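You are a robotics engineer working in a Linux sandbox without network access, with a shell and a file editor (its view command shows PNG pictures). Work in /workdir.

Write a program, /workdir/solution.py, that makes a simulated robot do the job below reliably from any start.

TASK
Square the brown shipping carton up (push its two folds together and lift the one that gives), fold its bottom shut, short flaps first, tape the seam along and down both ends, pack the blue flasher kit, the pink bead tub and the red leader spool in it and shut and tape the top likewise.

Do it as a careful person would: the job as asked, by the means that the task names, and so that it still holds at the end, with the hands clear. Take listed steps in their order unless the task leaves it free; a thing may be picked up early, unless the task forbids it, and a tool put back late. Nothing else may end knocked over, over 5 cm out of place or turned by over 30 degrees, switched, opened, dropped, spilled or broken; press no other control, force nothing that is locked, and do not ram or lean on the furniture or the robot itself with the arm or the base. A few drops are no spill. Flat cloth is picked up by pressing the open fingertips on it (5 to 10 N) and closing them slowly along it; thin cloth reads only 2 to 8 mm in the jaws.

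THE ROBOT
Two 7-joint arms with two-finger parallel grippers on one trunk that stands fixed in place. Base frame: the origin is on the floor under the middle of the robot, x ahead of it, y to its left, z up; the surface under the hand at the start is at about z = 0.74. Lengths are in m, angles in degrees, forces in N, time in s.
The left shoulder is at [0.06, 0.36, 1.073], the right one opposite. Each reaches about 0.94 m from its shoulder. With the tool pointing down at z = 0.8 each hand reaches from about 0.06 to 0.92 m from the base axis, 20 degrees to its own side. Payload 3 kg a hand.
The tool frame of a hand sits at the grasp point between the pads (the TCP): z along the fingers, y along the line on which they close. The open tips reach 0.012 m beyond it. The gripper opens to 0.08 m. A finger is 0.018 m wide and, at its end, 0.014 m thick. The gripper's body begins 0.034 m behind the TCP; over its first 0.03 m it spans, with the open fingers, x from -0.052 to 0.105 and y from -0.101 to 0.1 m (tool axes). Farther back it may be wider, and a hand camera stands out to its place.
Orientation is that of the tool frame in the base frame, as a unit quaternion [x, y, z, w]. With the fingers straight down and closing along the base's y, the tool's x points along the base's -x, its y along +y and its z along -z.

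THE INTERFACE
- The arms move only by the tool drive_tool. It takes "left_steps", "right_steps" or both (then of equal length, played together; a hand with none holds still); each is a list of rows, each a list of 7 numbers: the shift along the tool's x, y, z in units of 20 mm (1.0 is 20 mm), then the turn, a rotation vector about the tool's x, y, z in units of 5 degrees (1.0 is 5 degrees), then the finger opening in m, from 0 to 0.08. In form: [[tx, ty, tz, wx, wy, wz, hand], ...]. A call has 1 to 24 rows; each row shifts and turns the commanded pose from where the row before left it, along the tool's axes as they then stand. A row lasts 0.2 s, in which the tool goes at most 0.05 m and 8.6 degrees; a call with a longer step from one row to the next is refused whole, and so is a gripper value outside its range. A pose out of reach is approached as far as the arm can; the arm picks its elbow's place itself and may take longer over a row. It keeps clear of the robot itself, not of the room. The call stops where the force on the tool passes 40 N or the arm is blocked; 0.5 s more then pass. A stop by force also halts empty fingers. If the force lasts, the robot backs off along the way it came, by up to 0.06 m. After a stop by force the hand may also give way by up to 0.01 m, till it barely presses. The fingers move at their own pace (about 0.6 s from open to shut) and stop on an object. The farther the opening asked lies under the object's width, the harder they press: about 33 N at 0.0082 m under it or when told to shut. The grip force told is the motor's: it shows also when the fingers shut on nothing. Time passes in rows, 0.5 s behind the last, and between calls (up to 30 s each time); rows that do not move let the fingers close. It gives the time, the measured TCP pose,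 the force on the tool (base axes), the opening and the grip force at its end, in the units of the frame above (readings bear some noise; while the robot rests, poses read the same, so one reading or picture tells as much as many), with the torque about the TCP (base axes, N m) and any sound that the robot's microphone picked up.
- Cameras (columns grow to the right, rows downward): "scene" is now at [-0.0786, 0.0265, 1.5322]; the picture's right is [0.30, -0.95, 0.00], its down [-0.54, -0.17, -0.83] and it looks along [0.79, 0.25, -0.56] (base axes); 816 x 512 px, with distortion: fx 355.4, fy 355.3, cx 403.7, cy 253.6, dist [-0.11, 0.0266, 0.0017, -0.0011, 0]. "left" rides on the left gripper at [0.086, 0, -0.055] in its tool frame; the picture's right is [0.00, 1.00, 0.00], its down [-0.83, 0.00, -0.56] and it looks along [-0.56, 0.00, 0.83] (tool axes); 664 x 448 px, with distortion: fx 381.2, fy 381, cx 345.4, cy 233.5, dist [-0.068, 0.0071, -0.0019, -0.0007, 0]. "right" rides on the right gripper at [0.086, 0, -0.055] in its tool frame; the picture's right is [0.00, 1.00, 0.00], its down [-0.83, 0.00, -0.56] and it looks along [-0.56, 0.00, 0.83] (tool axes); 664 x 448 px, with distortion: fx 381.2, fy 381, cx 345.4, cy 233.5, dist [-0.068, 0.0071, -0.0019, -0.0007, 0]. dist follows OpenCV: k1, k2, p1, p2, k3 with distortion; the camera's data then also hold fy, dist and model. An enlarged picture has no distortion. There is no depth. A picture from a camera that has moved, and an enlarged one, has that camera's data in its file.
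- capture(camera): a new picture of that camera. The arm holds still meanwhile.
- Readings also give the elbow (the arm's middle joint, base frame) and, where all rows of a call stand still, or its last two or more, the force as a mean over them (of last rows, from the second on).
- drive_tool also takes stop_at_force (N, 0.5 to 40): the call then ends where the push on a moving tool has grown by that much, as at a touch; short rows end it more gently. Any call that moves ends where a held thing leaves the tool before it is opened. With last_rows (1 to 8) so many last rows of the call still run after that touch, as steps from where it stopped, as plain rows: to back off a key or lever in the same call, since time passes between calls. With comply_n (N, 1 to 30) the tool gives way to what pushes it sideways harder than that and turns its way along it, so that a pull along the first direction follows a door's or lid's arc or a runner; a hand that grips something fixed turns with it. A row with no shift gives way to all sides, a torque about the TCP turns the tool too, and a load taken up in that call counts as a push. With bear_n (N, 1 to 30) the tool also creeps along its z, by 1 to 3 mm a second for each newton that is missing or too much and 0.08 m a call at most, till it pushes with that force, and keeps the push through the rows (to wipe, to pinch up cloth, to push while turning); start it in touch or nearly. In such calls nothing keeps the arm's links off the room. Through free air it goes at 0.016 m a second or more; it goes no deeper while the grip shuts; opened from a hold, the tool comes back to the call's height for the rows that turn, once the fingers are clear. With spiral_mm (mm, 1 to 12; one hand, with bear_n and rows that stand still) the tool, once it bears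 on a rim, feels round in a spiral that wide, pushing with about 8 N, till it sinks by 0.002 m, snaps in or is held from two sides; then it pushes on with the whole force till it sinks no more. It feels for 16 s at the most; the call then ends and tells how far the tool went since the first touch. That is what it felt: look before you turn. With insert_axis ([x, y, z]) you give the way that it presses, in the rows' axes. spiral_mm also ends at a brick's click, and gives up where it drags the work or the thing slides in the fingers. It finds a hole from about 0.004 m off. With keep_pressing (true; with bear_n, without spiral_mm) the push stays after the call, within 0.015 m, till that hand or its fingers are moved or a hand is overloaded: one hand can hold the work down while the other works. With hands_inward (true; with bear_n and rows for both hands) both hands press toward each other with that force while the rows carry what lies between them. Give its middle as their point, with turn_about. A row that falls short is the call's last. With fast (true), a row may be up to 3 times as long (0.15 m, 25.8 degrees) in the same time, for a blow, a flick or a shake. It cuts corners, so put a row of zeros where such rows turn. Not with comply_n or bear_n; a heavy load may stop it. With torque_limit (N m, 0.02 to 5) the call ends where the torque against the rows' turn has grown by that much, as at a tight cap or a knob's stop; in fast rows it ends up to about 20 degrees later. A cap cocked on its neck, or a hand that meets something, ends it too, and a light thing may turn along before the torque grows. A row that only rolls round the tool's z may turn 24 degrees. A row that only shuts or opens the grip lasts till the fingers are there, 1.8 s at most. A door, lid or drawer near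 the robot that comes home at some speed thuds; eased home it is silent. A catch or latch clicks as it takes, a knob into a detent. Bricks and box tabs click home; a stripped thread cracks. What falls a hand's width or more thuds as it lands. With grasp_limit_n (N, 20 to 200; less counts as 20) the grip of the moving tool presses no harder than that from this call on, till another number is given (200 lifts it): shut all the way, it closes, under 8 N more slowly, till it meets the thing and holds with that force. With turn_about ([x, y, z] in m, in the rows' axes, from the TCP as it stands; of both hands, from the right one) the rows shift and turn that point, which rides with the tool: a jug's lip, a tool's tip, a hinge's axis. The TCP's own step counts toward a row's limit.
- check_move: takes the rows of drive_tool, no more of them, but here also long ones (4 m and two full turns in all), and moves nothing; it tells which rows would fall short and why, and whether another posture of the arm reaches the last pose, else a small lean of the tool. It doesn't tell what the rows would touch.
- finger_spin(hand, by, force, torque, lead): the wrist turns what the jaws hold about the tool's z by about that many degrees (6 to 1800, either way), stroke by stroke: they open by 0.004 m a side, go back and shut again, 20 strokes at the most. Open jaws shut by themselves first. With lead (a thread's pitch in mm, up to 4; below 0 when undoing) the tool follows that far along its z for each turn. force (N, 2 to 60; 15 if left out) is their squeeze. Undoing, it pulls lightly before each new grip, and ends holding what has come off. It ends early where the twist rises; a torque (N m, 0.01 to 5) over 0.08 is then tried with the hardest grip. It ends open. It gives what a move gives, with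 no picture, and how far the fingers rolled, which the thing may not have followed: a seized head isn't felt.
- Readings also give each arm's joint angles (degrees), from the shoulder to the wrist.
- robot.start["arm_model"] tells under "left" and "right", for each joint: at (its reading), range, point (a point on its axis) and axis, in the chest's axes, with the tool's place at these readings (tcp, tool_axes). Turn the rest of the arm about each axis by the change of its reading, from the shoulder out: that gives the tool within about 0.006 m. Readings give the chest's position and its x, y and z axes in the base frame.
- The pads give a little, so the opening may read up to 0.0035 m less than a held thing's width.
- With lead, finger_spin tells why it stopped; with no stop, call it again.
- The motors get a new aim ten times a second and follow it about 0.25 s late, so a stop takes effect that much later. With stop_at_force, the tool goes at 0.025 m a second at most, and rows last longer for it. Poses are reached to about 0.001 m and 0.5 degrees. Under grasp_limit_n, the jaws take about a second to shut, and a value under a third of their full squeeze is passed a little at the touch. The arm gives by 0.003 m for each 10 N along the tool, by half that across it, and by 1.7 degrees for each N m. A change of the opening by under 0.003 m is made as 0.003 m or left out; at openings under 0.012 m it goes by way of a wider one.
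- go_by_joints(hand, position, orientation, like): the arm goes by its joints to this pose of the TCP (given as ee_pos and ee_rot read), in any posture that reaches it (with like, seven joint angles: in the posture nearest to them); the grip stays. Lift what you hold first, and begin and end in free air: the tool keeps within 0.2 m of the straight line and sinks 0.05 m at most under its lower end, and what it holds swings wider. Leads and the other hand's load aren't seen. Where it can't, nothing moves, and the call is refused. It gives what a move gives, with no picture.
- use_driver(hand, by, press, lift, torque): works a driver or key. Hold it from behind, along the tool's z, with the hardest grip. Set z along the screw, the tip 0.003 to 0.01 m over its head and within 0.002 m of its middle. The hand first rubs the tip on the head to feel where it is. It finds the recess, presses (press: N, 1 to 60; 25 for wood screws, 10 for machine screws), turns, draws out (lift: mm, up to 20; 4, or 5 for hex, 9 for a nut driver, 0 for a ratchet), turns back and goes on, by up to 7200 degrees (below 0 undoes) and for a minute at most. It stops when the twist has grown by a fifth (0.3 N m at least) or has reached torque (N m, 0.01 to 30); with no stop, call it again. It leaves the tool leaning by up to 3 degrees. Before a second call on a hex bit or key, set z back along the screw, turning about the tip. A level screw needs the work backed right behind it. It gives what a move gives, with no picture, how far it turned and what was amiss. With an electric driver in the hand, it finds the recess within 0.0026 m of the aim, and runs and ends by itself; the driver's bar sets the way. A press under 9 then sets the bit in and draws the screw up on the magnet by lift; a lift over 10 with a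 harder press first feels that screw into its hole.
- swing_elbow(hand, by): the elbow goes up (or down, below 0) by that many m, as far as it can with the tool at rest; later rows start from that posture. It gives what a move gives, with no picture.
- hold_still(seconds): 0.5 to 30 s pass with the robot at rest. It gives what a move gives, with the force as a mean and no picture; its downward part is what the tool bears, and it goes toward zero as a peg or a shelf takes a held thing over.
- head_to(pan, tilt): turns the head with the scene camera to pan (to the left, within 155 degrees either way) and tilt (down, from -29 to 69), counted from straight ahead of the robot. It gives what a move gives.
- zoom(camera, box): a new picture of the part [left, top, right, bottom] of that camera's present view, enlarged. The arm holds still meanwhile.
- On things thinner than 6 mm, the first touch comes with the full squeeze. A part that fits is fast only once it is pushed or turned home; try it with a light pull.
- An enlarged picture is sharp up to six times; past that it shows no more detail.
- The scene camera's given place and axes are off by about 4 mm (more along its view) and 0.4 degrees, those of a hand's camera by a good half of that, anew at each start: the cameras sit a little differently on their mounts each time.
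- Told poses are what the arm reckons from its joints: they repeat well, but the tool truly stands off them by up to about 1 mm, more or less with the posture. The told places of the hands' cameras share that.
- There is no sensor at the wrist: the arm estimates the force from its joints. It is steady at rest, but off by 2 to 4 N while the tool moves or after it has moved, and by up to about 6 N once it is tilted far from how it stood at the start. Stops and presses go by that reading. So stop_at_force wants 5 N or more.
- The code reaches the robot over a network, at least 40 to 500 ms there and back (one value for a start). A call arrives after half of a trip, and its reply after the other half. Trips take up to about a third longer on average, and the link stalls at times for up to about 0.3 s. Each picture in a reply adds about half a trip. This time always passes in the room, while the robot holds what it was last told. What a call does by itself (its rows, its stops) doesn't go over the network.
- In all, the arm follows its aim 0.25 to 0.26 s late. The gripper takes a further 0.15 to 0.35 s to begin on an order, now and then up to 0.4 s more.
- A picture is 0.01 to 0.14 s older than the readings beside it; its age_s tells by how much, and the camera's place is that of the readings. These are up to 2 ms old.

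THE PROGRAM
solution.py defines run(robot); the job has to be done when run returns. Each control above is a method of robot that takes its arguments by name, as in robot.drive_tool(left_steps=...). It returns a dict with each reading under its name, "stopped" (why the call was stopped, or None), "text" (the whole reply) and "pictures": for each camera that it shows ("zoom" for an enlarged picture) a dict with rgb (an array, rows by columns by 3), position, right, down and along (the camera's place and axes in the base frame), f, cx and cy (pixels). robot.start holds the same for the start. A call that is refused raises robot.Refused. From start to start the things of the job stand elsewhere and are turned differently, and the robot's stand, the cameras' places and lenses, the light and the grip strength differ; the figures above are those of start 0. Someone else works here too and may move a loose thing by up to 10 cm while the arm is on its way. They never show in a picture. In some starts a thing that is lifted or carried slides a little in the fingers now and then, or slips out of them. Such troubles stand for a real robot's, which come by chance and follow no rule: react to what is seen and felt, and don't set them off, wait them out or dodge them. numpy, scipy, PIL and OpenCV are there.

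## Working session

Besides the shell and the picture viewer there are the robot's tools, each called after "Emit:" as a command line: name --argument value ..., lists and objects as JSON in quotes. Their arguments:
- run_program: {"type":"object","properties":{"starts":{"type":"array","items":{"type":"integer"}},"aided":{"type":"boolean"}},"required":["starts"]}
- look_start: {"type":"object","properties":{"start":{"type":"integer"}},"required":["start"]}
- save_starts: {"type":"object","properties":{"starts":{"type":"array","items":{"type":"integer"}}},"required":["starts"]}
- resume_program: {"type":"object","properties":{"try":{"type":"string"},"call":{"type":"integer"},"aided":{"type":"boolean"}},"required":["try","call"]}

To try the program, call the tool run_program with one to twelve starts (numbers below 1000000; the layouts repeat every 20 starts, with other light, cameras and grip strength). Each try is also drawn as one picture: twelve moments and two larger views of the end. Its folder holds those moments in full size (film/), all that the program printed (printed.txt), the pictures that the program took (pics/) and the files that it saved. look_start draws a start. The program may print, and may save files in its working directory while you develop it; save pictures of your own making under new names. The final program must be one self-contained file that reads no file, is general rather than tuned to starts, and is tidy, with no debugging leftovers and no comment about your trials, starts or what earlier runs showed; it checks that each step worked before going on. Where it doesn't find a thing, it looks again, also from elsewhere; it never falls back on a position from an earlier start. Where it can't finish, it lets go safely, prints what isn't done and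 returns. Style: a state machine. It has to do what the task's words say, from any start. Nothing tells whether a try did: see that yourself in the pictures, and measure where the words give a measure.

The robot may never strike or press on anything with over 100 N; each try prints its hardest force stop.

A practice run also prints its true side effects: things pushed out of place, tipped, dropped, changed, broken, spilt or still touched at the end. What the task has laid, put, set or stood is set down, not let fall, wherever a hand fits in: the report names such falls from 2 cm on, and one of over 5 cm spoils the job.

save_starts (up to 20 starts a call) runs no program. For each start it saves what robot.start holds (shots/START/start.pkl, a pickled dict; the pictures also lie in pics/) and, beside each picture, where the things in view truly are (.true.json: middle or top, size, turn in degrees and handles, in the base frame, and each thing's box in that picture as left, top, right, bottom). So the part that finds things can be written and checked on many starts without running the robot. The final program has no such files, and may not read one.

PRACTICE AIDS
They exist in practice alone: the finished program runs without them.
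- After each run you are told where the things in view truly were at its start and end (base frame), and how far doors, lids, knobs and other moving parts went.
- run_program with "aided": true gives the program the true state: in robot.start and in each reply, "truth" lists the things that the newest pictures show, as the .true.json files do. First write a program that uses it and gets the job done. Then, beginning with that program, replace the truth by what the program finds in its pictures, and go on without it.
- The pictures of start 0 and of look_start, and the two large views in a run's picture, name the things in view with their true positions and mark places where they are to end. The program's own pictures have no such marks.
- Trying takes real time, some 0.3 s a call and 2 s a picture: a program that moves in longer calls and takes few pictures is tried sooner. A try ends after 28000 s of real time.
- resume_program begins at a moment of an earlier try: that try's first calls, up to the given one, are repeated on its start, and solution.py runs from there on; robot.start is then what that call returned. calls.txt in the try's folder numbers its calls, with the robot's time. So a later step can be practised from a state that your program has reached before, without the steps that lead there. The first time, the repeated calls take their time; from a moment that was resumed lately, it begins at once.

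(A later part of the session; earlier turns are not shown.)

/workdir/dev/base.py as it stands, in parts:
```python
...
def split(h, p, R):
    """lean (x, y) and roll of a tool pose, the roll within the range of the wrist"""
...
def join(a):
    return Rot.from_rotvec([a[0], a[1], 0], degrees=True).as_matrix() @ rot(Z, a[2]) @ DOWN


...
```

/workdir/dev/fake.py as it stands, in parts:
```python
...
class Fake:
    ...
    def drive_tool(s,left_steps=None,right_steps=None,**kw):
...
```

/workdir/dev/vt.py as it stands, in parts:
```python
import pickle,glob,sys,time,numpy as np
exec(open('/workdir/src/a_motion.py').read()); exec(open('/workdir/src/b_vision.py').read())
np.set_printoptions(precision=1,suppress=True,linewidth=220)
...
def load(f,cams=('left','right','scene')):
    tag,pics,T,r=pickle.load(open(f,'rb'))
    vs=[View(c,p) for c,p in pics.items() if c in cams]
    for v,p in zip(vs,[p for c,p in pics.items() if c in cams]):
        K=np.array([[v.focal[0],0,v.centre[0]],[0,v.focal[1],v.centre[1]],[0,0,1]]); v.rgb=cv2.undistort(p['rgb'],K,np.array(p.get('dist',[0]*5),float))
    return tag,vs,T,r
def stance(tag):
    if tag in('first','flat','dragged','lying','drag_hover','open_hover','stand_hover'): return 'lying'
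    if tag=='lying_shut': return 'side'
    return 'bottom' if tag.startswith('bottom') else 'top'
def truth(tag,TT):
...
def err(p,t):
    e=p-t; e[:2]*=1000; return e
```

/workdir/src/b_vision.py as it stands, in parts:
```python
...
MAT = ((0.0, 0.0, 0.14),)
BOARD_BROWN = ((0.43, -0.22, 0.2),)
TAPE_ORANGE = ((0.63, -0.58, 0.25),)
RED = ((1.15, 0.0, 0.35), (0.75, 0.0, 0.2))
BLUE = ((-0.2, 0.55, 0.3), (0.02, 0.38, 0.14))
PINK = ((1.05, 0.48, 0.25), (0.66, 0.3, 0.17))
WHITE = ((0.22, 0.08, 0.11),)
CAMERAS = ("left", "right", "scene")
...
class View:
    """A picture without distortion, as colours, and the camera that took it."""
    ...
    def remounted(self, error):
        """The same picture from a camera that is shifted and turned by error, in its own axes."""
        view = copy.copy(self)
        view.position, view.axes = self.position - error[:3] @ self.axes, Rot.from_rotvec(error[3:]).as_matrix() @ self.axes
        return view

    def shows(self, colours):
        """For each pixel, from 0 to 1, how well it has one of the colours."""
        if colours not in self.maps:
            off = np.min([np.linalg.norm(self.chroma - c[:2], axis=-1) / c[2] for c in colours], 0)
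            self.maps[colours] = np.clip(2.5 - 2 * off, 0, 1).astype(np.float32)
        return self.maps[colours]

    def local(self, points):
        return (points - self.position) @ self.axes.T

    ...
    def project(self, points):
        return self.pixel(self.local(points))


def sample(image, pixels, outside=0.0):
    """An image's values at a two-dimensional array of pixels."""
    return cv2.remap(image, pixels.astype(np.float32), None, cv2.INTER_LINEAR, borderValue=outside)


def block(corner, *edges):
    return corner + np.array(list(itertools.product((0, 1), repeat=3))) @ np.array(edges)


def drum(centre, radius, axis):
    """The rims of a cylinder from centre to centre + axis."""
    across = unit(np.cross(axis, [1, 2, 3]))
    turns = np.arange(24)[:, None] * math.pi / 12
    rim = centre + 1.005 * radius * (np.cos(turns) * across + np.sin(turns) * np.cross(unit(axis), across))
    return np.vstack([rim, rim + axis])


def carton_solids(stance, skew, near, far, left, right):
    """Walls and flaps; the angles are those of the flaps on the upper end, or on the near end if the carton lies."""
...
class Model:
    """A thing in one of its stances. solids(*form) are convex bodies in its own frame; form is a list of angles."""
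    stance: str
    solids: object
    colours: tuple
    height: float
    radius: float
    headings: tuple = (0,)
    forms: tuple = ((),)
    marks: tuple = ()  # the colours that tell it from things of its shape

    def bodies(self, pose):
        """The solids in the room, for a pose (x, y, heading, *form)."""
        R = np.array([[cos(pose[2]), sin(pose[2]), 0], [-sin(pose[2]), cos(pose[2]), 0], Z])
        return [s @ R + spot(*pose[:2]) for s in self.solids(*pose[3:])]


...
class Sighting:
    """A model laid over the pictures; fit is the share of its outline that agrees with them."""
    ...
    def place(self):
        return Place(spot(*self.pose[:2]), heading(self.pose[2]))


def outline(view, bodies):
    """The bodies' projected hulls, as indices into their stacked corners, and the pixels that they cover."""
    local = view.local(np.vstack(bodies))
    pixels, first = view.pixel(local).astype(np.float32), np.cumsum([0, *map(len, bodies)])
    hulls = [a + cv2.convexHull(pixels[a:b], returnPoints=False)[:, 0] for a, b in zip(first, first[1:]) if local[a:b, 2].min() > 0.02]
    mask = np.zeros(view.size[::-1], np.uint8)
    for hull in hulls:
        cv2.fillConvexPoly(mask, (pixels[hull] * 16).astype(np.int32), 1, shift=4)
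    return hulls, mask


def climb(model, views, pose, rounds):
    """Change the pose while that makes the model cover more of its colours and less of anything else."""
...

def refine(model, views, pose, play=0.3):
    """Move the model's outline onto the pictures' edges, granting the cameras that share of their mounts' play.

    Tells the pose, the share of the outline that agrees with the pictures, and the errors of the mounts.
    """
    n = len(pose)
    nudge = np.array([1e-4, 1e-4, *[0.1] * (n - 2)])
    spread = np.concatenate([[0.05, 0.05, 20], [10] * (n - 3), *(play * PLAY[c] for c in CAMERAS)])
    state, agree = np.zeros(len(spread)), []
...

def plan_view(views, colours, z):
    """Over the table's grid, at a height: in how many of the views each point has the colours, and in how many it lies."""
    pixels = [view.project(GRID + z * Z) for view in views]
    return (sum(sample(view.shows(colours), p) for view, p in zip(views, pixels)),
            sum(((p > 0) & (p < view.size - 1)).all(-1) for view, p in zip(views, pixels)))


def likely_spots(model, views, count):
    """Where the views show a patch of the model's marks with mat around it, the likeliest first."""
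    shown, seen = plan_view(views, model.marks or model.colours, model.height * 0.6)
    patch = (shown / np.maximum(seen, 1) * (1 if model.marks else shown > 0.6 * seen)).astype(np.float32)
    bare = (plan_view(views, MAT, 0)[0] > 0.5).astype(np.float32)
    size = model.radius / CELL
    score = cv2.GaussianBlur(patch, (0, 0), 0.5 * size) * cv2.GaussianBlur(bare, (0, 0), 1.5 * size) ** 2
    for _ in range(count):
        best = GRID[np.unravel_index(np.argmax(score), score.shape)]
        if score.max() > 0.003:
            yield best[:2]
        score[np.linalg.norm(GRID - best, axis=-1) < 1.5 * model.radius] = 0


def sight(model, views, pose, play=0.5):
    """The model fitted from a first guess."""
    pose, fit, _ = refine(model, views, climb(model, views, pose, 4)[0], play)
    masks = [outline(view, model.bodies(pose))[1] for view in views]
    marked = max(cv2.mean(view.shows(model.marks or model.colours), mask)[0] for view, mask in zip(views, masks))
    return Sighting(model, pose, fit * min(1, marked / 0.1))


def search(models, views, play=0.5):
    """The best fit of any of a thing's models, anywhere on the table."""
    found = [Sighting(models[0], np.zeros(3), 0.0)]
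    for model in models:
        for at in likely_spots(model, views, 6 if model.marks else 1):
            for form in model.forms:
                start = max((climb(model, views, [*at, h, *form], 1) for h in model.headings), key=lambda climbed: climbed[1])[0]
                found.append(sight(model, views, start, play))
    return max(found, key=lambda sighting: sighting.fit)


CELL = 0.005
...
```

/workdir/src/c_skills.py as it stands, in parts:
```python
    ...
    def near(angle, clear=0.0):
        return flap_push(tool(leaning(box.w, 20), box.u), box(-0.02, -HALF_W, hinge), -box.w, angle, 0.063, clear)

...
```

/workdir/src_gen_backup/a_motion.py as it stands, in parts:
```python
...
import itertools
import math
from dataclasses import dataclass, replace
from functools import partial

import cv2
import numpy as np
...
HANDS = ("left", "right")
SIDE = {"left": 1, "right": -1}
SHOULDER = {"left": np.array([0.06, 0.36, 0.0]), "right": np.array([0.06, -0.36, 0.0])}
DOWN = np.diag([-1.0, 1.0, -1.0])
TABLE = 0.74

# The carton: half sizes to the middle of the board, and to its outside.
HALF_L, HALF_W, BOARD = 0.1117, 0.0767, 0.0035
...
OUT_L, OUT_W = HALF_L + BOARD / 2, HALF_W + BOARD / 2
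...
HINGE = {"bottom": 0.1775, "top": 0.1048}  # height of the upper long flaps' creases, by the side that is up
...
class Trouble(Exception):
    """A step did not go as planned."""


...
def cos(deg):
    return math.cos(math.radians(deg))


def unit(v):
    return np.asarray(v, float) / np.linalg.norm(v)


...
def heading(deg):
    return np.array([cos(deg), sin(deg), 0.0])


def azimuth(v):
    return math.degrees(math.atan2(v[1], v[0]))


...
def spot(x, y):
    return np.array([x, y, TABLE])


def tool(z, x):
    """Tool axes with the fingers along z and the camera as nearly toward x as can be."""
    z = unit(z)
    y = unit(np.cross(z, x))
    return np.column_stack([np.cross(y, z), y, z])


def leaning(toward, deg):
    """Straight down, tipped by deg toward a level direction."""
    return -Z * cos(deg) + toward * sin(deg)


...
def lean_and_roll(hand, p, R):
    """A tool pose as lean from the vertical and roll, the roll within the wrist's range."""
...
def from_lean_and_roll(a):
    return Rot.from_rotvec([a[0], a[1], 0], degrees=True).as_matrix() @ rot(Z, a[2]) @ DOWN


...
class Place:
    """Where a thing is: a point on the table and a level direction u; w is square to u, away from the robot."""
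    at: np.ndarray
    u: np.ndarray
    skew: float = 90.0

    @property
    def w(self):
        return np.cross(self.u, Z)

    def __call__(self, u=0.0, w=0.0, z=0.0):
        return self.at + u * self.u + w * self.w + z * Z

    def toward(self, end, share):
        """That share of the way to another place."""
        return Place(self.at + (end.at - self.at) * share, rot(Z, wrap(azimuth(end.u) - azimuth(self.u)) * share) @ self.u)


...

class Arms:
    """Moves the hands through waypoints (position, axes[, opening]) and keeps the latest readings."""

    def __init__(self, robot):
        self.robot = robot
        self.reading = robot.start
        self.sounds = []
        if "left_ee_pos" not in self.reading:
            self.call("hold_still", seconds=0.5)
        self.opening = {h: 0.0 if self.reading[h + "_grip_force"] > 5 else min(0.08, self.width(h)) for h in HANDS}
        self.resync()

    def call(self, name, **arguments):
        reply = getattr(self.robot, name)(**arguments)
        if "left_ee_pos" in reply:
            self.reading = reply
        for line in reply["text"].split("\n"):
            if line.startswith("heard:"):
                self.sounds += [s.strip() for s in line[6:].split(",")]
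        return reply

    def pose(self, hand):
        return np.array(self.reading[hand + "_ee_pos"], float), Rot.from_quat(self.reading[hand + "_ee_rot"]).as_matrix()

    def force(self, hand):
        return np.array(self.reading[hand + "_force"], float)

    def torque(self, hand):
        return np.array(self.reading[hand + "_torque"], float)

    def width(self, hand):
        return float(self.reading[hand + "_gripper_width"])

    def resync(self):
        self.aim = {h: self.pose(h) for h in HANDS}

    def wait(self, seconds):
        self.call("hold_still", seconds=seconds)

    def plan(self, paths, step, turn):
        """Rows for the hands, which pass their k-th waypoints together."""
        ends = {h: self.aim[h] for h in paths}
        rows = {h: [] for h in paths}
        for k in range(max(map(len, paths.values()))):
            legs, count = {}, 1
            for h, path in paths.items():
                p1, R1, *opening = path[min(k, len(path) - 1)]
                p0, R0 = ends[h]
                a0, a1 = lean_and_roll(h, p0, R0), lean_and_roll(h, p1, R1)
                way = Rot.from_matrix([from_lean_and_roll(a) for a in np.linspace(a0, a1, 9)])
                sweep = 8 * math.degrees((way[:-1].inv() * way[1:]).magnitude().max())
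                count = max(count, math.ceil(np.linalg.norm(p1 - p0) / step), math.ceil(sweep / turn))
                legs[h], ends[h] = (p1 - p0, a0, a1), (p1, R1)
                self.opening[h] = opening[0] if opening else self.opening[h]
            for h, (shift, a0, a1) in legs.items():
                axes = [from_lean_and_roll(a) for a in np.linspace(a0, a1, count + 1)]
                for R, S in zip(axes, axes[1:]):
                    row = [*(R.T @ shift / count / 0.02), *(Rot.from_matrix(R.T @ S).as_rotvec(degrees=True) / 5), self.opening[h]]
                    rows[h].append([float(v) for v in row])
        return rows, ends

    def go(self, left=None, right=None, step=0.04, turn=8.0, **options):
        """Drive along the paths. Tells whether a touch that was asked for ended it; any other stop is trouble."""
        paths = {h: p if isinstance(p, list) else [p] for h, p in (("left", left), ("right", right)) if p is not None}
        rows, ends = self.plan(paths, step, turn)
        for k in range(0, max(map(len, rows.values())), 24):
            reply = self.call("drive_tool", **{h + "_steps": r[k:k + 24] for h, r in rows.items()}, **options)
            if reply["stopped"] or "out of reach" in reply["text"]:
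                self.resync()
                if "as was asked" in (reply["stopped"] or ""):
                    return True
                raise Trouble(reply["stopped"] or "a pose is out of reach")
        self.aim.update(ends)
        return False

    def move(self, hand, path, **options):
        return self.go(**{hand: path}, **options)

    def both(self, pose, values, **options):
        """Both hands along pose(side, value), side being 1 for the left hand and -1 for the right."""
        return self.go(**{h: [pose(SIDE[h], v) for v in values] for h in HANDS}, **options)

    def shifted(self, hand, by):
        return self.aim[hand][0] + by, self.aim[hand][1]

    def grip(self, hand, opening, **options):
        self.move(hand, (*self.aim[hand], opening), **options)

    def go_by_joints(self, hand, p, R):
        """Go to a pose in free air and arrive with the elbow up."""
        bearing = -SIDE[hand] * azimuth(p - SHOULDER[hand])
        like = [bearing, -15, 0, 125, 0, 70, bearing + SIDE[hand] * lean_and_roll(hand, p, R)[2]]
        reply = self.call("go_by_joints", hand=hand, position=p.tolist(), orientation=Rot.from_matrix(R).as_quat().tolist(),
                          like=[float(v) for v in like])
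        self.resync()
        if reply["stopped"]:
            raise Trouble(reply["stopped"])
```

View /tmp/a.png

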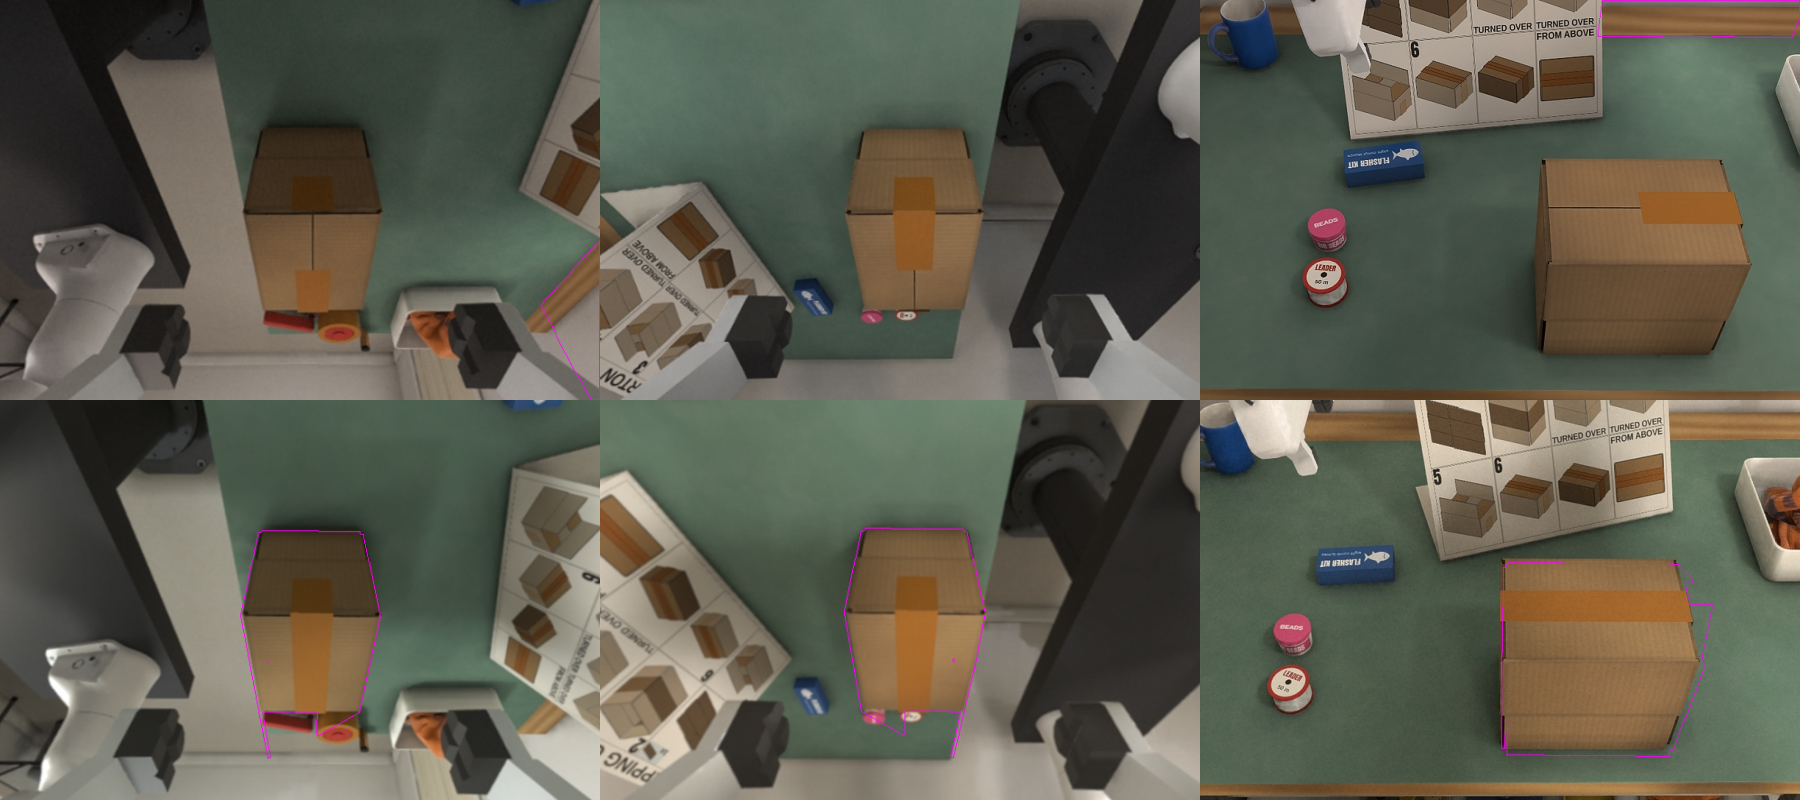

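```bash
cd /workdir; cat > solution.py <<'E'
import numpy as np
def run(robot):
    r=robot.check_move(left_steps=[[-5,0,0,0,0,0,0.08]]); print({k:v for k,v in r.items() if k!='pictures'})
    r=robot.check_move(left_steps=[[-5,0,0,0,0,0,0.08],[-25,0,0,0,0,0,0.08],[30,0,0,0,0,0,0.08]]); print({k:v for k,v in r.items() if k!='pictures'})
    r=robot.check_move(left_steps=[[0,0,0,0,0,-30,0.08],[0,0,0,0,0,-15,0.08]]); print(r['text'])
    r=robot.drive_tool(left_steps=[[0,0,-2,0,0,0,0.08]]*4+[[-2,0,0,0,0,0,0.08]]*9); print(r['text'][:600]); print(r['left_ee_pos'],r['stopped'])
    r=robot.drive_tool(left_steps=[[2,0,0,0,0,0,0.08]]*9); print(r['text'][:300]); print(r['left_ee_pos'],robot.start['left_ee_pos'])
E
```

```text
(no output)
```

Emit:
run_program --starts '[0]' --aided true

```text
start 0: the program ran to its end; ended at 8 s after 5 calls; force stops 0; side effects: none; picture: runs/072_start0/film.png
truly, at the start (base frame, m): brown shipping carton middle [0.587, -0.047, 0.742], turned -85.0 degrees; blue flasher kit middle [0.748, 0.19, 0.755], turned 27.0 degrees; brown shipping carton inside top [0.543, -0.051, 0.818], turned -85.0 degrees; pink bead tub middle [0.622, 0.13, 0.757], turned -90.0 degrees; red leader spool middle [0.499, 0.186, 0.756], turned -101.0 degrees; brown shipping carton back wall middle [0.6, -0.196, 0.751], turned to 178.0 degrees (shut 90.0, open 0.0); brown shipping carton back bottom flap middle [0.512, -0.204, 0.751], turned to 0.0 degrees (shut 90.0, open 0.0); brown shipping carton back top flap middle [0.689, -0.189, 0.751], turned to 0.0 degrees (shut 90.0, open 0.0); brown shipping carton front bottom flap middle [0.499, -0.055, 0.742], turned to 0.0 degrees (shut 90.0, open 0.0); brown shipping carton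 left wall middle [0.584, -0.012, 0.748], turned to 2.0 degrees (shut 90.0, open 0.0); brown shipping carton left bottom flap middle [0.5, -0.019, 0.748], turned to 0.0 degrees (shut 90.0, open 0.0); brown shipping carton front top flap middle [0.676, -0.039, 0.742], turned to 0.0 degrees (shut 90.0, open 0.0); brown shipping carton left top flap middle [0.669, -0.005, 0.748], turned to 0.0 degrees (shut 90.0, open 0.0); red tape gun middle [0.625, -0.404, 0.769], turned 8.0 degrees; carton leaflet middle [0.955, -0.16, 0.873], turned -99.0 degrees
truly, at the end (base frame, m): brown shipping carton middle [0.587, -0.047, 0.742], turned -85.0 degrees; blue flasher kit middle [0.748, 0.19, 0.755], turned 27.0 degrees; brown shipping carton inside top [0.543, -0.051, 0.818], turned -85.0 degrees; pink bead tub middle [0.622, 0.13, 0.757], turned -90.0 degrees; red leader spool middle [0.499, 0.186, 0.756], turned -101.0 degrees; brown shipping carton back wall middle [0.6, -0.196, 0.751], turned to 178.0 degrees (shut 90.0, open 0.0); brown shipping carton back bottom flap middle [0.512, -0.204, 0.751], turned to 0.0 degrees (shut 90.0, open 0.0); brown shipping carton back top flap middle [0.689, -0.189, 0.751], turned to 0.0 degrees (shut 90.0, open 0.0); brown shipping carton front bottom flap middle [0.499, -0.055, 0.742], turned to 0.0 degrees (shut 90.0, open 0.0); brown shipping carton left wall middle [0.584, -0.012, 0.748], turned to 2.0 degrees (shut 90.0, open 0.0); brown shipping carton left bottom flap middle [0.5, -0.019, 0.748], turned to 0.0 degrees (shut 90.0, open 0.0); brown shipping carton front top flap middle [0.676, -0.039, 0.742], turned to 0.0 degrees (shut 90.0, open 0.0); brown shipping carton left top flap middle [0.669, -0.005, 0.748], turned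 to 0.0 degrees (shut 90.0, open 0.0); red tape gun middle [0.625, -0.404, 0.769], turned 8.0 degrees; carton leaflet middle [0.955, -0.16, 0.873], turned -99.0 degrees
truly, parts that move: brown shipping carton back wall turns from 90 (shut) to 0 (open) degrees: 178 at the start, 178 to 178 on the way, 178 at the end; brown shipping carton back bottom flap turns from 90 (shut) to 0 (open) degrees: 0 at the start, 0 to 0 on the way, 0 at the end; brown shipping carton back top flap turns from 90 (shut) to 0 (open) degrees: 0 at the start, 0 to 0 on the way, 0 at the end; brown shipping carton front bottom flap turns from 90 (shut) to 0 (open) degrees: 0 at the start, 0 to 0 on the way, 0 at the end; brown shipping carton left wall turns from 90 (shut) to 0 (open) degrees: 2 at the start, 2 to 2 on the way, 2 at the end; brown shipping carton left bottom flap turns from 90 (shut) to 0 (open) degrees: 0 at the start, 0 to 0 on the way, 0 at the end; brown shipping carton front top flap turns from 90 (shut) to 0 (open) degrees: 0 at the start, 0 to 0 on the way, 0 at the end; brown shipping carton left top flap turns from 90 (shut) to 0 (open) degrees: 0 at the start, 0 to 0 on the way, 0 at the end
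': 'turns', 'axis': [-0.09, 1.0, 0.0], 'pivot': [0.537, -0.051, 0.742], 'now': 0.0, 'shut_open': [90.0, 0.0]}, {'name': 'brown shipping carton left wall', 'centre': [0.584, -0.012, 0.748], 'moves': 'turns', 'axis': [-1.0, -0.09, 0.0], 'pivot': [0.591, -0.087, 0.749], 'now': 2.0, 'shut_open': [90.0, 0.0]}, {'name': 'brown shipping carton left bottom flap', 'centre': [0.5, -0.019, 0.748], 'handles': [[0.472, -0.046, 0.749]], 'moves': 'turns', 'axis': [0.09, -1.0, 0.03], 'pivot': [0.538, -0.016, 0.748], 'now': 0.0, 'shut_open': [90.0, 0.0]}, {'name': 'brown shipping carton front top flap', 'centre': [0.676, -0.039, 0.742], 'handles': [[0.706, -0.037, 0.742]], 'moves': 'turns', 'axis': [0.09, -1.0, 0.0], 'pivot': [0.638, -0.043, 0.742], 'now': 0.0, 'shut_open': [90.0, 0.0]}, {'name': 'brown shipping carton left top flap', 'centre': [0.669, -0.005, 0.748], 'handles': [[0.699, -0.002, 0.748]], 'moves': 'turns', 'axis': [-0.09, 1.0, -0.03], 'pivot': [0.631, -0.008, 0.748], 'now': 0.0, 'shut_open': [90.0, 0.0]}, {'name': 'red tape gun', 'centre': [0.625, -0.404, 0.769], 'size': [0.307, 0.125, 0.058], 'yaw': 8.0, 'tilt': 0, 'foot_top_z': [0.74, 0.798], 'handles': [[0.534, -0.434, 0.769]]}, {'name': 'carton leaflet', 'centre': [0.955, -0.16, 0.873], 'size': [0.42, 0.193, 0.265], 'yaw': -99.0, 'tilt': 0, 'foot_top_z': [0.74, 1.005]}]}
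left hand would fall short: row 2 (row 2: joint 2, 7 at its end (1 is at the shoulder); short by 0.001 m and 70.0 degrees; another posture of the arm reaches the last pose)
t: 4.6
left_ee_pos: [0.7932, 0.249, 1.1663]
left_ee_rot: [0.0, 1.0, 0.0, -0.001]
left_force: [0.8, 1.9, -1.5]
left_torque: [-0.04, 0.15, -0.14]
left_gripper_width: 0.08
left_grip_force: 0.1
left_joint angles: [7.5, 50.0, 3.5, 28.1, -2.8, 102.0, 9.3]
left_elbow: [0.352, 0.3158, 1.213]
left hand out of reach, approached as far as the arm can: row 10 (row 10: the arm is stretched; short by 0.031 m and 0.0 degrees)
right_ee_pos: [0.5669, -0.1818, 1.047]
right_ee_rot: [-0.001, 1.0, 0.0, 0.0]
right_force: [-2.5, -0.4, -1.1]
right_torque: [0.05, -0.24, 0.13]
right_gripper_width: 0.08
right_grip_force
[0.7932, 0.249, 1.1663] None
t: 7.8
left_ee_pos: [0.4327, 0.2482, 1.1661]
left_ee_rot: [-0.001, 1.0, 0.0, 0.002]
left_force: [1.7, 1.1, 0.0]
left_torque: [0.01, 0.08, 0.03]
left_gripper_width: 0.08
left_grip_force: 0.0
left_joint angles: [9.1, -31.3, 6.2, 135.1, 3.3, 75.8, 13.7]
left_elbow: [-0.034, 0.366, 1.386]
right_ee_pos: 
[0.4327, 0.2482, 1.1661] [0.5837, 0.2488, 1.0069]
```

```bash
cd /workdir; python3 - <<'E'
p='/workdir/src/a_motion.py'; s=open(p).read()
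s=s.replace('''import math
from dataclasses import dataclass, replace
''','''import math
from collections import Counter
from contextlib import suppress
from dataclasses import dataclass, replace
''')
s=s.replace('''    """A step did not go as planned."""
''','''    """A step did not go as planned; it can be tried again."""


class Stuck(Exception):
    """The job cannot be finished."""
''')
s=s.replace('''    at: np.ndarray
    u: np.ndarray
    skew: float = 90.0
''','''    at: np.ndarray
    u: np.ndarray
''')
s=s.replace('''    def toward(self, end, share):''','''    def near(self, other, distance, angle):
        return np.linalg.norm(self.at - other.at) < distance and self.u @ other.u > cos(angle)

    def toward(self, end, share):''')
a=s.index("class Arms:")
s=s[:a]+'''class Arms:
    """Moves the hands through waypoints (position, axes[, opening]) and keeps the latest readings."""

    def __init__(self, robot):
        self.robot = robot
        self.reading = robot.start
        self.sounds = []
        self.opening = dict.fromkeys(HANDS, 0.08)
        self.aim = {h: self.pose(h) for h in HANDS}

    def call(self, name, **arguments):
        try:
            reply = getattr(self.robot, name)(**arguments)
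        except self.robot.Refused as refusal:
            raise Trouble(f"{name} was refused: {refusal}") from None
        if "left_ee_pos" in reply:
            self.reading = reply
        for line in reply["text"].split("\\n"):
            if line.startswith("heard:"):
                self.sounds += [s.strip() for s in line[6:].split(",")]
        return reply

    def pose(self, hand):
        return np.array(self.reading[hand + "_ee_pos"], float), Rot.from_quat(self.reading[hand + "_ee_rot"]).as_matrix()

    def force(self, hand):
        return np.array(self.reading[hand + "_force"], float)

    def width(self, hand):
        return float(self.reading[hand + "_gripper_width"])

    def holds(self, hand):
        return self.opening[hand] == 0 and self.width(hand) > 0.012

    def wait(self, seconds):
        self.call("hold_still", seconds=seconds)

    def plan(self, paths, step, turn):
        """The hands' poses row by row; they pass their k-th waypoints together."""
        poses = {h: [(*self.aim[h], self.opening[h])] for h in paths}
        for k in range(max(map(len, paths.values()))):
            legs, count = {}, 1
            for h, path in paths.items():
                p0, R0, opening = poses[h][-1]
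                p1, R1, opening = (*path[min(k, len(path) - 1)], opening)[:3]
                a0, a1 = lean_and_roll(h, p0, R0), lean_and_roll(h, p1, R1)
                way = Rot.from_matrix([from_lean_and_roll(a) for a in np.linspace(a0, a1, 9)])
                sweep = 8 * math.degrees((way[:-1].inv() * way[1:]).magnitude().max())
                count = max(count, math.ceil(np.linalg.norm(p1 - p0) / step), math.ceil(sweep / turn))
                legs[h] = np.r_[p0, a0], np.r_[p1, a1], opening
            for h, (start, end, opening) in legs.items():
                poses[h] += [(v[:3], from_lean_and_roll(v[3:]), opening) for v in np.linspace(start, end, count + 1)[1:]]
        return {h: p[1:] for h, p in poses.items()}

    def rows(self, hand, poses):
        return [np.r_[R.T @ (q - p) / 0.02, Rot.from_matrix(R.T @ S).as_rotvec(degrees=True) / 5, opening].tolist()
                for (p, R, *_), (q, S, opening) in zip([self.aim[hand], *poses], poses)]

    def reaches(self, hand, path):
        rows = self.rows(hand, self.plan({hand: path}, 0.15, 30)[hand])
        return "fall short" not in self.call("check_move", **{hand + "_steps": rows[:24]})["text"]

    def go(self, left=None, right=None, step=0.04, turn=7.0, **options):
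        """Drive along the paths. Tells whether a touch that was asked for ended it; any other stop is trouble."""
        paths = {h: p if isinstance(p, list) else [p] for h, p in zip(HANDS, (left, right)) if p is not None}
        poses = self.plan(paths, step, turn)
        for k in range(0, max(map(len, poses.values())), 24):
            part = {h: p[k:k + 24] for h, p in poses.items()}
            reply = self.call("drive_tool", **{h + "_steps": self.rows(h, p) for h, p in part.items()}, **options)
            for h, p in part.items():
                *self.aim[h], self.opening[h] = p[-1]
            if reply["stopped"]:
                self.aim = {h: self.pose(h) for h in HANDS}
                if "as was asked" in reply["stopped"]:
                    return True
                raise Trouble(reply["stopped"])
            short = {h: self.aim[h] for h in part if h + " hand out of reach" in reply["text"]}
            self.aim.update({h: self.pose(h) for h in short})
            for h, (p, R) in short.items():
                if np.linalg.norm(p - self.aim[h][0]) > 0.008 or Rot.from_matrix(R.T @ self.aim[h][1]).magnitude() > 0.025:
                    raise Trouble(f"the {h} hand does not reach")
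        return False

    def move(self, hand, path, **options):
        return self.go(**{hand: path}, **options)

    def both(self, pose, values, **options):
        """Both hands along pose(side, value), side being 1 for the left hand and -1 for the right."""
        return self.go(**{h: [pose(SIDE[h], v) for v in values] for h in HANDS}, **options)

    def shifted(self, hand, by):
        return self.aim[hand][0] + by, self.aim[hand][1]

    def grip(self, hand, opening, **options):
        self.move(hand, (*self.aim[hand], opening), **options)

    def rise(self):
        """Lift both hands over everything on the table; an arm that is stretched out draws in as well."""
        def lifted(hand):
            p, R = self.aim[hand]
            out = (p - SHOULDER[hand]) * [1, 1, 0]
            return p + max(0, CLEAR - p[2]) * Z - max(0, np.linalg.norm(out) - 0.7) * unit(out), R

        if any(self.aim[h][0][2] < CLEAR - 0.005 or self.opening[h] < 0.08 for h in HANDS):
            with suppress(Trouble):
                self.go(**{h: (*lifted(h), 0.08) for h in HANDS})

    def go_by_joints(self, hand, p, R):
        """Go to a pose in free air and arrive with the elbow up."""
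        if np.allclose(np.c_[p, R], np.column_stack(self.pose(hand)), atol=0.02):
            return
        bearing = -SIDE[hand] * azimuth(p - SHOULDER[hand])
        like = [bearing, -15, 0, 125, 0, 70, bearing + SIDE[hand] * lean_and_roll(hand, p, R)[2]]
        reply = self.call("go_by_joints", hand=hand, position=p.tolist(), orientation=Rot.from_matrix(R).as_quat().tolist(),
                          like=[float(v) for v in like])
        self.aim[hand] = self.pose(hand)
        if reply["stopped"]:
            self.aim = {h: self.pose(h) for h in HANDS}
            raise Trouble(reply["stopped"])


'''
s=s.replace("TABLE = 0.74\n","TABLE = 0.74\nCLEAR = TABLE + 0.32  # a hand at this height is over everything on the table\n")
open(p,'w').write(s)

p='/workdir/src/b_vision.py'; s=open(p).read()
s=s.replace('''    marks: tuple = ()  # the colours that tell it from things of its shape
''','''    marks: tuple = ()   # the colours that tell it from things of its shape
    width: float = 0.0  # between the fingers
''')
s=s.replace('''        return Place(spot(*self.pose[:2]), heading(self.pose[2]))
''','''        return Place(spot(*self.pose[:2]), heading(self.pose[2]))

    @property
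    def skew(self):
        return self.pose[3]

    @property
    def long_flaps(self):
        return self.pose[4:6]

    @property
    def short_flaps(self):
        return self.pose[6:8]
''')
s=s.replace("def refine(model, views, pose, play=0.3):","def refine(model, views, pose, play=0.5):")
a=s.index("def plan_view")
s=s[:a]+'''def plan_view(views, colours, z):
    """Over the table's grid, at a height: in how many of the views each point has the colours, and in how many it lies."""
    pixels = [view.project(GRID + z * Z) for view in views]
    return (sum(sample(view.shows(colours), p) for view, p in zip(views, pixels)),
            sum(((p > 0) & (p < view.size - 1)).all(-1) for view, p in zip(views, pixels)))


def bare_table(views):
    return plan_view(views, MAT, 0)[0] > 0.5


def likely_spots(model, views, count):
    """Where the views show a patch of the model's colours with mat around it, the likeliest first."""
    shown, seen = plan_view(views, model.marks or model.colours, model.height * 0.6)
    patch = shown / np.maximum(seen, 1) if model.marks else (shown / len(views)) ** 3
    size = model.radius / CELL
    score = cv2.GaussianBlur(patch, (0, 0), 0.5 * size) * cv2.GaussianBlur(1.0 * bare_table(views), (0, 0), 1.5 * size) ** 2
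    for _ in range(count):
        best = GRID[np.unravel_index(np.argmax(score), score.shape)]
        if score.max() > 0.003:
            yield best[:2]
        score[np.linalg.norm(GRID - best, axis=-1) < 1.5 * model.radius] = 0


def coverage(view, bodies, colours):
    """The share of the bodies' picture that has the colours."""
    return cv2.mean(view.shows(colours), outline(view, bodies)[1])[0]


def sight(model, views, pose):
    """The model fitted from a first guess."""
    pose, fit, _ = refine(model, views, climb(model, views, pose, 4)[0])
    marked = max(coverage(view, model.bodies(pose), model.marks or model.colours) for view in views)
    return Sighting(model, pose, fit * min(1, marked / 0.1))


def search(models, views):
    """The best fit of any of a thing's models anywhere on the table, or None."""
    found = []
    for model in models:
        for at in likely_spots(model, views, 8 if model.marks else 1):
            for form in model.forms:
                start = max((climb(model, views, [*at, h, *form], 1) for h in model.headings), key=lambda climbed: climbed[1])[0]
                found.append(sight(model, views, start))
    return max((seen for seen in found if seen.fit > GOOD_FIT), key=lambda seen: seen.fit, default=None)


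def table_edge(views):
    """The x at which the table begins."""
    across = bare_table(views)[:, np.abs(GRID[0, :, 1] + 0.1) < 0.3].mean(1) > 0.5
    return GRID[np.argmax(np.convolve(across, np.ones(4))[3:] == 4), 0, 0] - CELL / 2


def tape_gaps(views, box, hinge):
    """The length without tape on the left wall, along the seam and on the right wall: tape is more orange than the board beside it."""
    top, depths = hinge + BOARD / 2, np.arange(0.008, 0.04, 0.002)
    gaps = []
    for normal, line in ((box.u, [box(OUT_L, 0, top - d) for d in depths]), (Z, [box(u, 0, top) for u in np.arange(-0.106, 0.107, 0.002)]),
                         (-box.u, [box(-OUT_L, 0, top - d) for d in depths])):
        view = max(views, key=lambda v: normal @ unit(v.position - line[len(line) // 2]))
        points = np.array(line) + np.array([-0.008, 0.008, -0.05, 0.05])[:, None, None] * box.w
        orange = sample((view.chroma @ [1, -1]).astype(np.float32), view.project(points))
        gaps.append(0.002 * np.sum(orange[:2].min(0) < np.median(orange[2:]) + 0.25))
    return gaps


def within(place, length, width):
    """The grid's cells in a rectangle: a range along u, and one along w."""
    u, w = (GRID - place.at) @ place.u, (GRID - place.at) @ place.w
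    return (length[0] < u) & (u < length[1]) & (width[0] < w) & (w < width[1])


GOOD_FIT = 0.55
CELL = 0.005
GRID = np.stack(np.meshgrid(np.arange(0.15, 1.0, CELL), np.arange(-0.85, 0.6, CELL), TABLE, indexing="ij"), -1)[:, :, 0]

CARDBOARD = BOARD_BROWN + TAPE_ORANGE
FLAP_FORMS = ((90, 0, 0, 0, 0), (90, 0, 0, 65, 65), (90, 50, 50, 88, 88), (90, 90, 90, 90, 90))
CARTON = {
    "lying": Model("lying", lambda skew: carton_solids("lying", np.clip(skew, 2, 150), 0, 0, 0, 0), CARDBOARD, 0.05, 0.15,
                   (70, 110), ((2,), (90,))),
    "bottom": Model("bottom", partial(carton_solids, "bottom"), CARDBOARD, 0.18, 0.12, (40, 90), FLAP_FORMS),
    "side": Model("side", lambda: carton_solids("side", 90, 90, 90, 90, 90), CARDBOARD, 0.15, 0.12, (90,)),
    "top": Model("top", partial(carton_solids, "top"), CARDBOARD, 0.11, 0.12, (40, 90), (*FLAP_FORMS, (90, -50, -50, 0, 0))),
}
GUN = Model("flat", gun_solids, TAPE_ORANGE + RED, 0.05, 0.06, tuple(range(0, 360, 30)), marks=TAPE_ORANGE, width=0.022)


def brick_models(length, width, height, marks):
    return [Model(stance, lambda w=w, h=h: [block(np.array([-length, -w, 0]) / 2, length * X, w * Y, h * Z)], marks + WHITE, h, 0.04,
                  (0, 45, 90, 135), marks=marks, width=w) for stance, w, h in (("flat", width, height), ("on edge", height, width))]


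def drum_models(radius, height, marks):
    model = partial(Model, colours=marks + WHITE, radius=radius, marks=marks, width=2 * radius)
    return [model("upright", lambda: [drum(np.zeros(3), radius, height * Z)], height=height),
            model("rolling", lambda: [drum(np.array([-height / 2, 0, radius]), radius, height * X)], height=2 * radius,
                  headings=(0, 45, 90, 135))]


ITEMS = {
    "blue flasher kit": brick_models(0.12, 0.05, 0.03, BLUE),
    "pink bead tub": drum_models(0.0255, 0.034, PINK),
    "red leader spool": drum_models(0.028, 0.032, RED),
}


class Eyes:
    """Takes the pictures, allowing for how the cameras truly sit on their mounts."""

    def __init__(self, arms):
        self.arms = arms
        self.mounts = dict.fromkeys(CAMERAS, np.zeros(6))
        self.middle = spot(0.5, -0.08)
        self.views, self.reading = [], None
        arms.call("head_to", pan=0, tilt=50)
        self.overview = self.capture("scene")

    def capture(self, camera):
        return View(camera, self.arms.call("capture", camera=camera)["pictures"][camera]).remounted(self.mounts[camera])

    def zoom(self, at, radius):
        """The scene camera's picture of that much around a point."""
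        whole = self.overview
        half = whole.size * min(0.5, radius * whole.focal[0] / whole.local(at)[2] / whole.size[0])
        corner = np.clip(whole.project(at) - half, 0, whole.size - 2 * half)
        reply = self.arms.call("zoom", camera="scene", box=np.r_[corner, corner + 2 * half].astype(int).tolist())
        return View("scene", reply["pictures"]["zoom"]).remounted(self.mounts["scene"])

    def look(self, aside=0.0):
        """The work as all three cameras see it, the hands being high up on either side of it."""
        if aside or self.reading is not self.arms.reading:
            self.arms.rise()
            for hand in sorted(HANDS, key=lambda h: -SIDE[h] * aside):
                out = SIDE[hand] * Y
                self.arms.go_by_joints(hand, self.middle + aside * Y + 0.29 * out + 0.41 * Z, tool(leaning(-out, 10), out))
            centre = spot(self.middle[0] + 0.04, -0.04 + aside) + 0.04 * Z
            self.views = [self.capture("left"), self.capture("right"), self.zoom(centre, 0.5 + abs(aside))]
            self.reading = None if aside else self.arms.reading
        return self.views

    def find(self, name, models):
        """Look for a thing, if need be also from further to the left and to the right."""
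        for aside in (0.0, 0.15, -0.15):
            if seen := search(models, self.look(aside)):
                return seen
        raise Stuck(f"the {name} is nowhere to be seen")

    def calibrate(self, seen, earlier):
        """Find the errors of the mounts from a thing that all cameras see, in the earlier views too if it lay there then."""
        _, fit, errors = refine(seen.model, earlier + self.views, seen.pose, 1.0)
        if fit < 0.9:
            _, _, errors = refine(seen.model, self.views, seen.pose, 1.0)
        self.mounts = errors
        self.views = [view.remounted(errors[view.camera]) for view in self.views]


'''
open(p,'w').write(s)
E
cd dev; cat > v14.py <<'E'
from vt import *
EDGE=[.395,.295,.345,.395,.345,.345,.345,.395,.245,.245,.345,.245,.295,.245,.295,.295,.295,.245,.395,.245]
from multiprocessing import Pool
def one(d):
    n=int(d.split('start')[1]); out=[d]
    tag,vs,T,r=load(glob.glob(d+'/look_*first.pkl')[0]); s=search([CARTON['lying']],vs)
    st=pickle.load(open(f'../shots/{n}/start.pkl','rb')); early=[View(c,p) for c,p in st['pictures'].items()]
    _,fit,m=refine(s.model,early+vs,s.pose,1.0); vs=[v.remounted(m[v.camera]) for v in vs]
    b=bare_table(vs+early); e=table_edge(vs); row=b[(GRID[:,0,0]>e+0.03)&(GRID[:,0,0]<e+0.25)].mean(0)>0.3
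    out.append('edge %.3f/%.3f right %.2f cal %.2f'%(e,EDGE[n],GRID[0,np.argmax(row),1],fit))
    for k,ms in {**ITEMS,'red tape gun':[GUN]}.items():
        s=search(ms,vs); out.append('%s %s'%(k[-4:],s and '%s %s %.2f'%(s.model.stance[0],(s.pose[:2]-T[k]['centre'][:2])*1000,s.fit)))
    for f in sorted(glob.glob(d+'/look_*')):
        tag=f.split('look_')[1][4:-4]
        if tag not in('lying','bottom_open','bottom_back','lying_shut','top_empty','top_back','bottom_taped','top_taped'): continue
        tag,vs,T,r=load(f); vs=[v.remounted(m[v.camera]) for v in vs]; R={}
        for k in {'lying':('lying','bottom'),'bottom_open':('bottom','lying'),'bottom_back':('bottom','side'),'lying_shut':('side','bottom','top'),'top_empty':('top','side')}.get(tag,(stance(tag),)): R[k]=search([CARTON[k]],vs)
        s=R[stance(tag)]
        out.append('\n   %s '%tag+' '.join('%s %.2f'%(k,v.fit if v else 0) for k,v in R.items())+' %s'%(s and err(s.pose,truth(tag,T)))+(' gaps %s'%(np.array(tape_gaps(vs,s.place,HINGE[stance(tag)]))*1000) if 'back' in tag and s else ''))
    return ' | '.join(out)
cv2.setNumThreads(1)
with Pool(2) as p: print('\n'.join(p.map(one,sorted(glob.glob('../runs/06[16]_*')))))
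E
time python3 v14.py
```

```text
multiprocessing.pool.RemoteTraceback: 
"""
Traceback (most recent call last):
  File "/workdir/dev/v14.py", line 19, in one
    out.append('\n   %s '%tag+' '.join('%s %.2f'%(k,v.fit if v else 0) for k,v in R.items())+' %s'%(s and err(s.pose,truth(tag,T)))+(' gaps %s'%(np.array(tape_gaps(vs,s.place,HINGE[stance(tag)]))*1000) if 'back' in tag and s else ''))
                                                                                                                     ~~~~~^^^^^^^
  File "/workdir/dev/vt.py", line 21, in truth
    u=unit((c('left wall')-c('right wall'))*[1,1,0]); at=(c('left wall')+c('right wall'))/2
            ~^^^^^^^^^^^^^
  File "/workdir/dev/vt.py", line 17, in <lambda>
    c=lambda n:np.array(T[n]['centre'])
                        ~^^^
KeyError: 'left wall'
"""

The above exception was the direct cause of the following exception:

Traceback (most recent call last):
  File "/workdir/dev/v14.py", line 22, in <module>
    with Pool(2) as p: print('\n'.join(p.map(one,sorted(glob.glob('../runs/06[16]_*')))))
                                       ~~~~~^^^^^^^^^^^^^^^^^^^^^^^^^^^^^^^^^^^^^^^^^^^
KeyError: 'left wall'

real	1m32.208s
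user	2m39.662s
sys	0m0.891s
```

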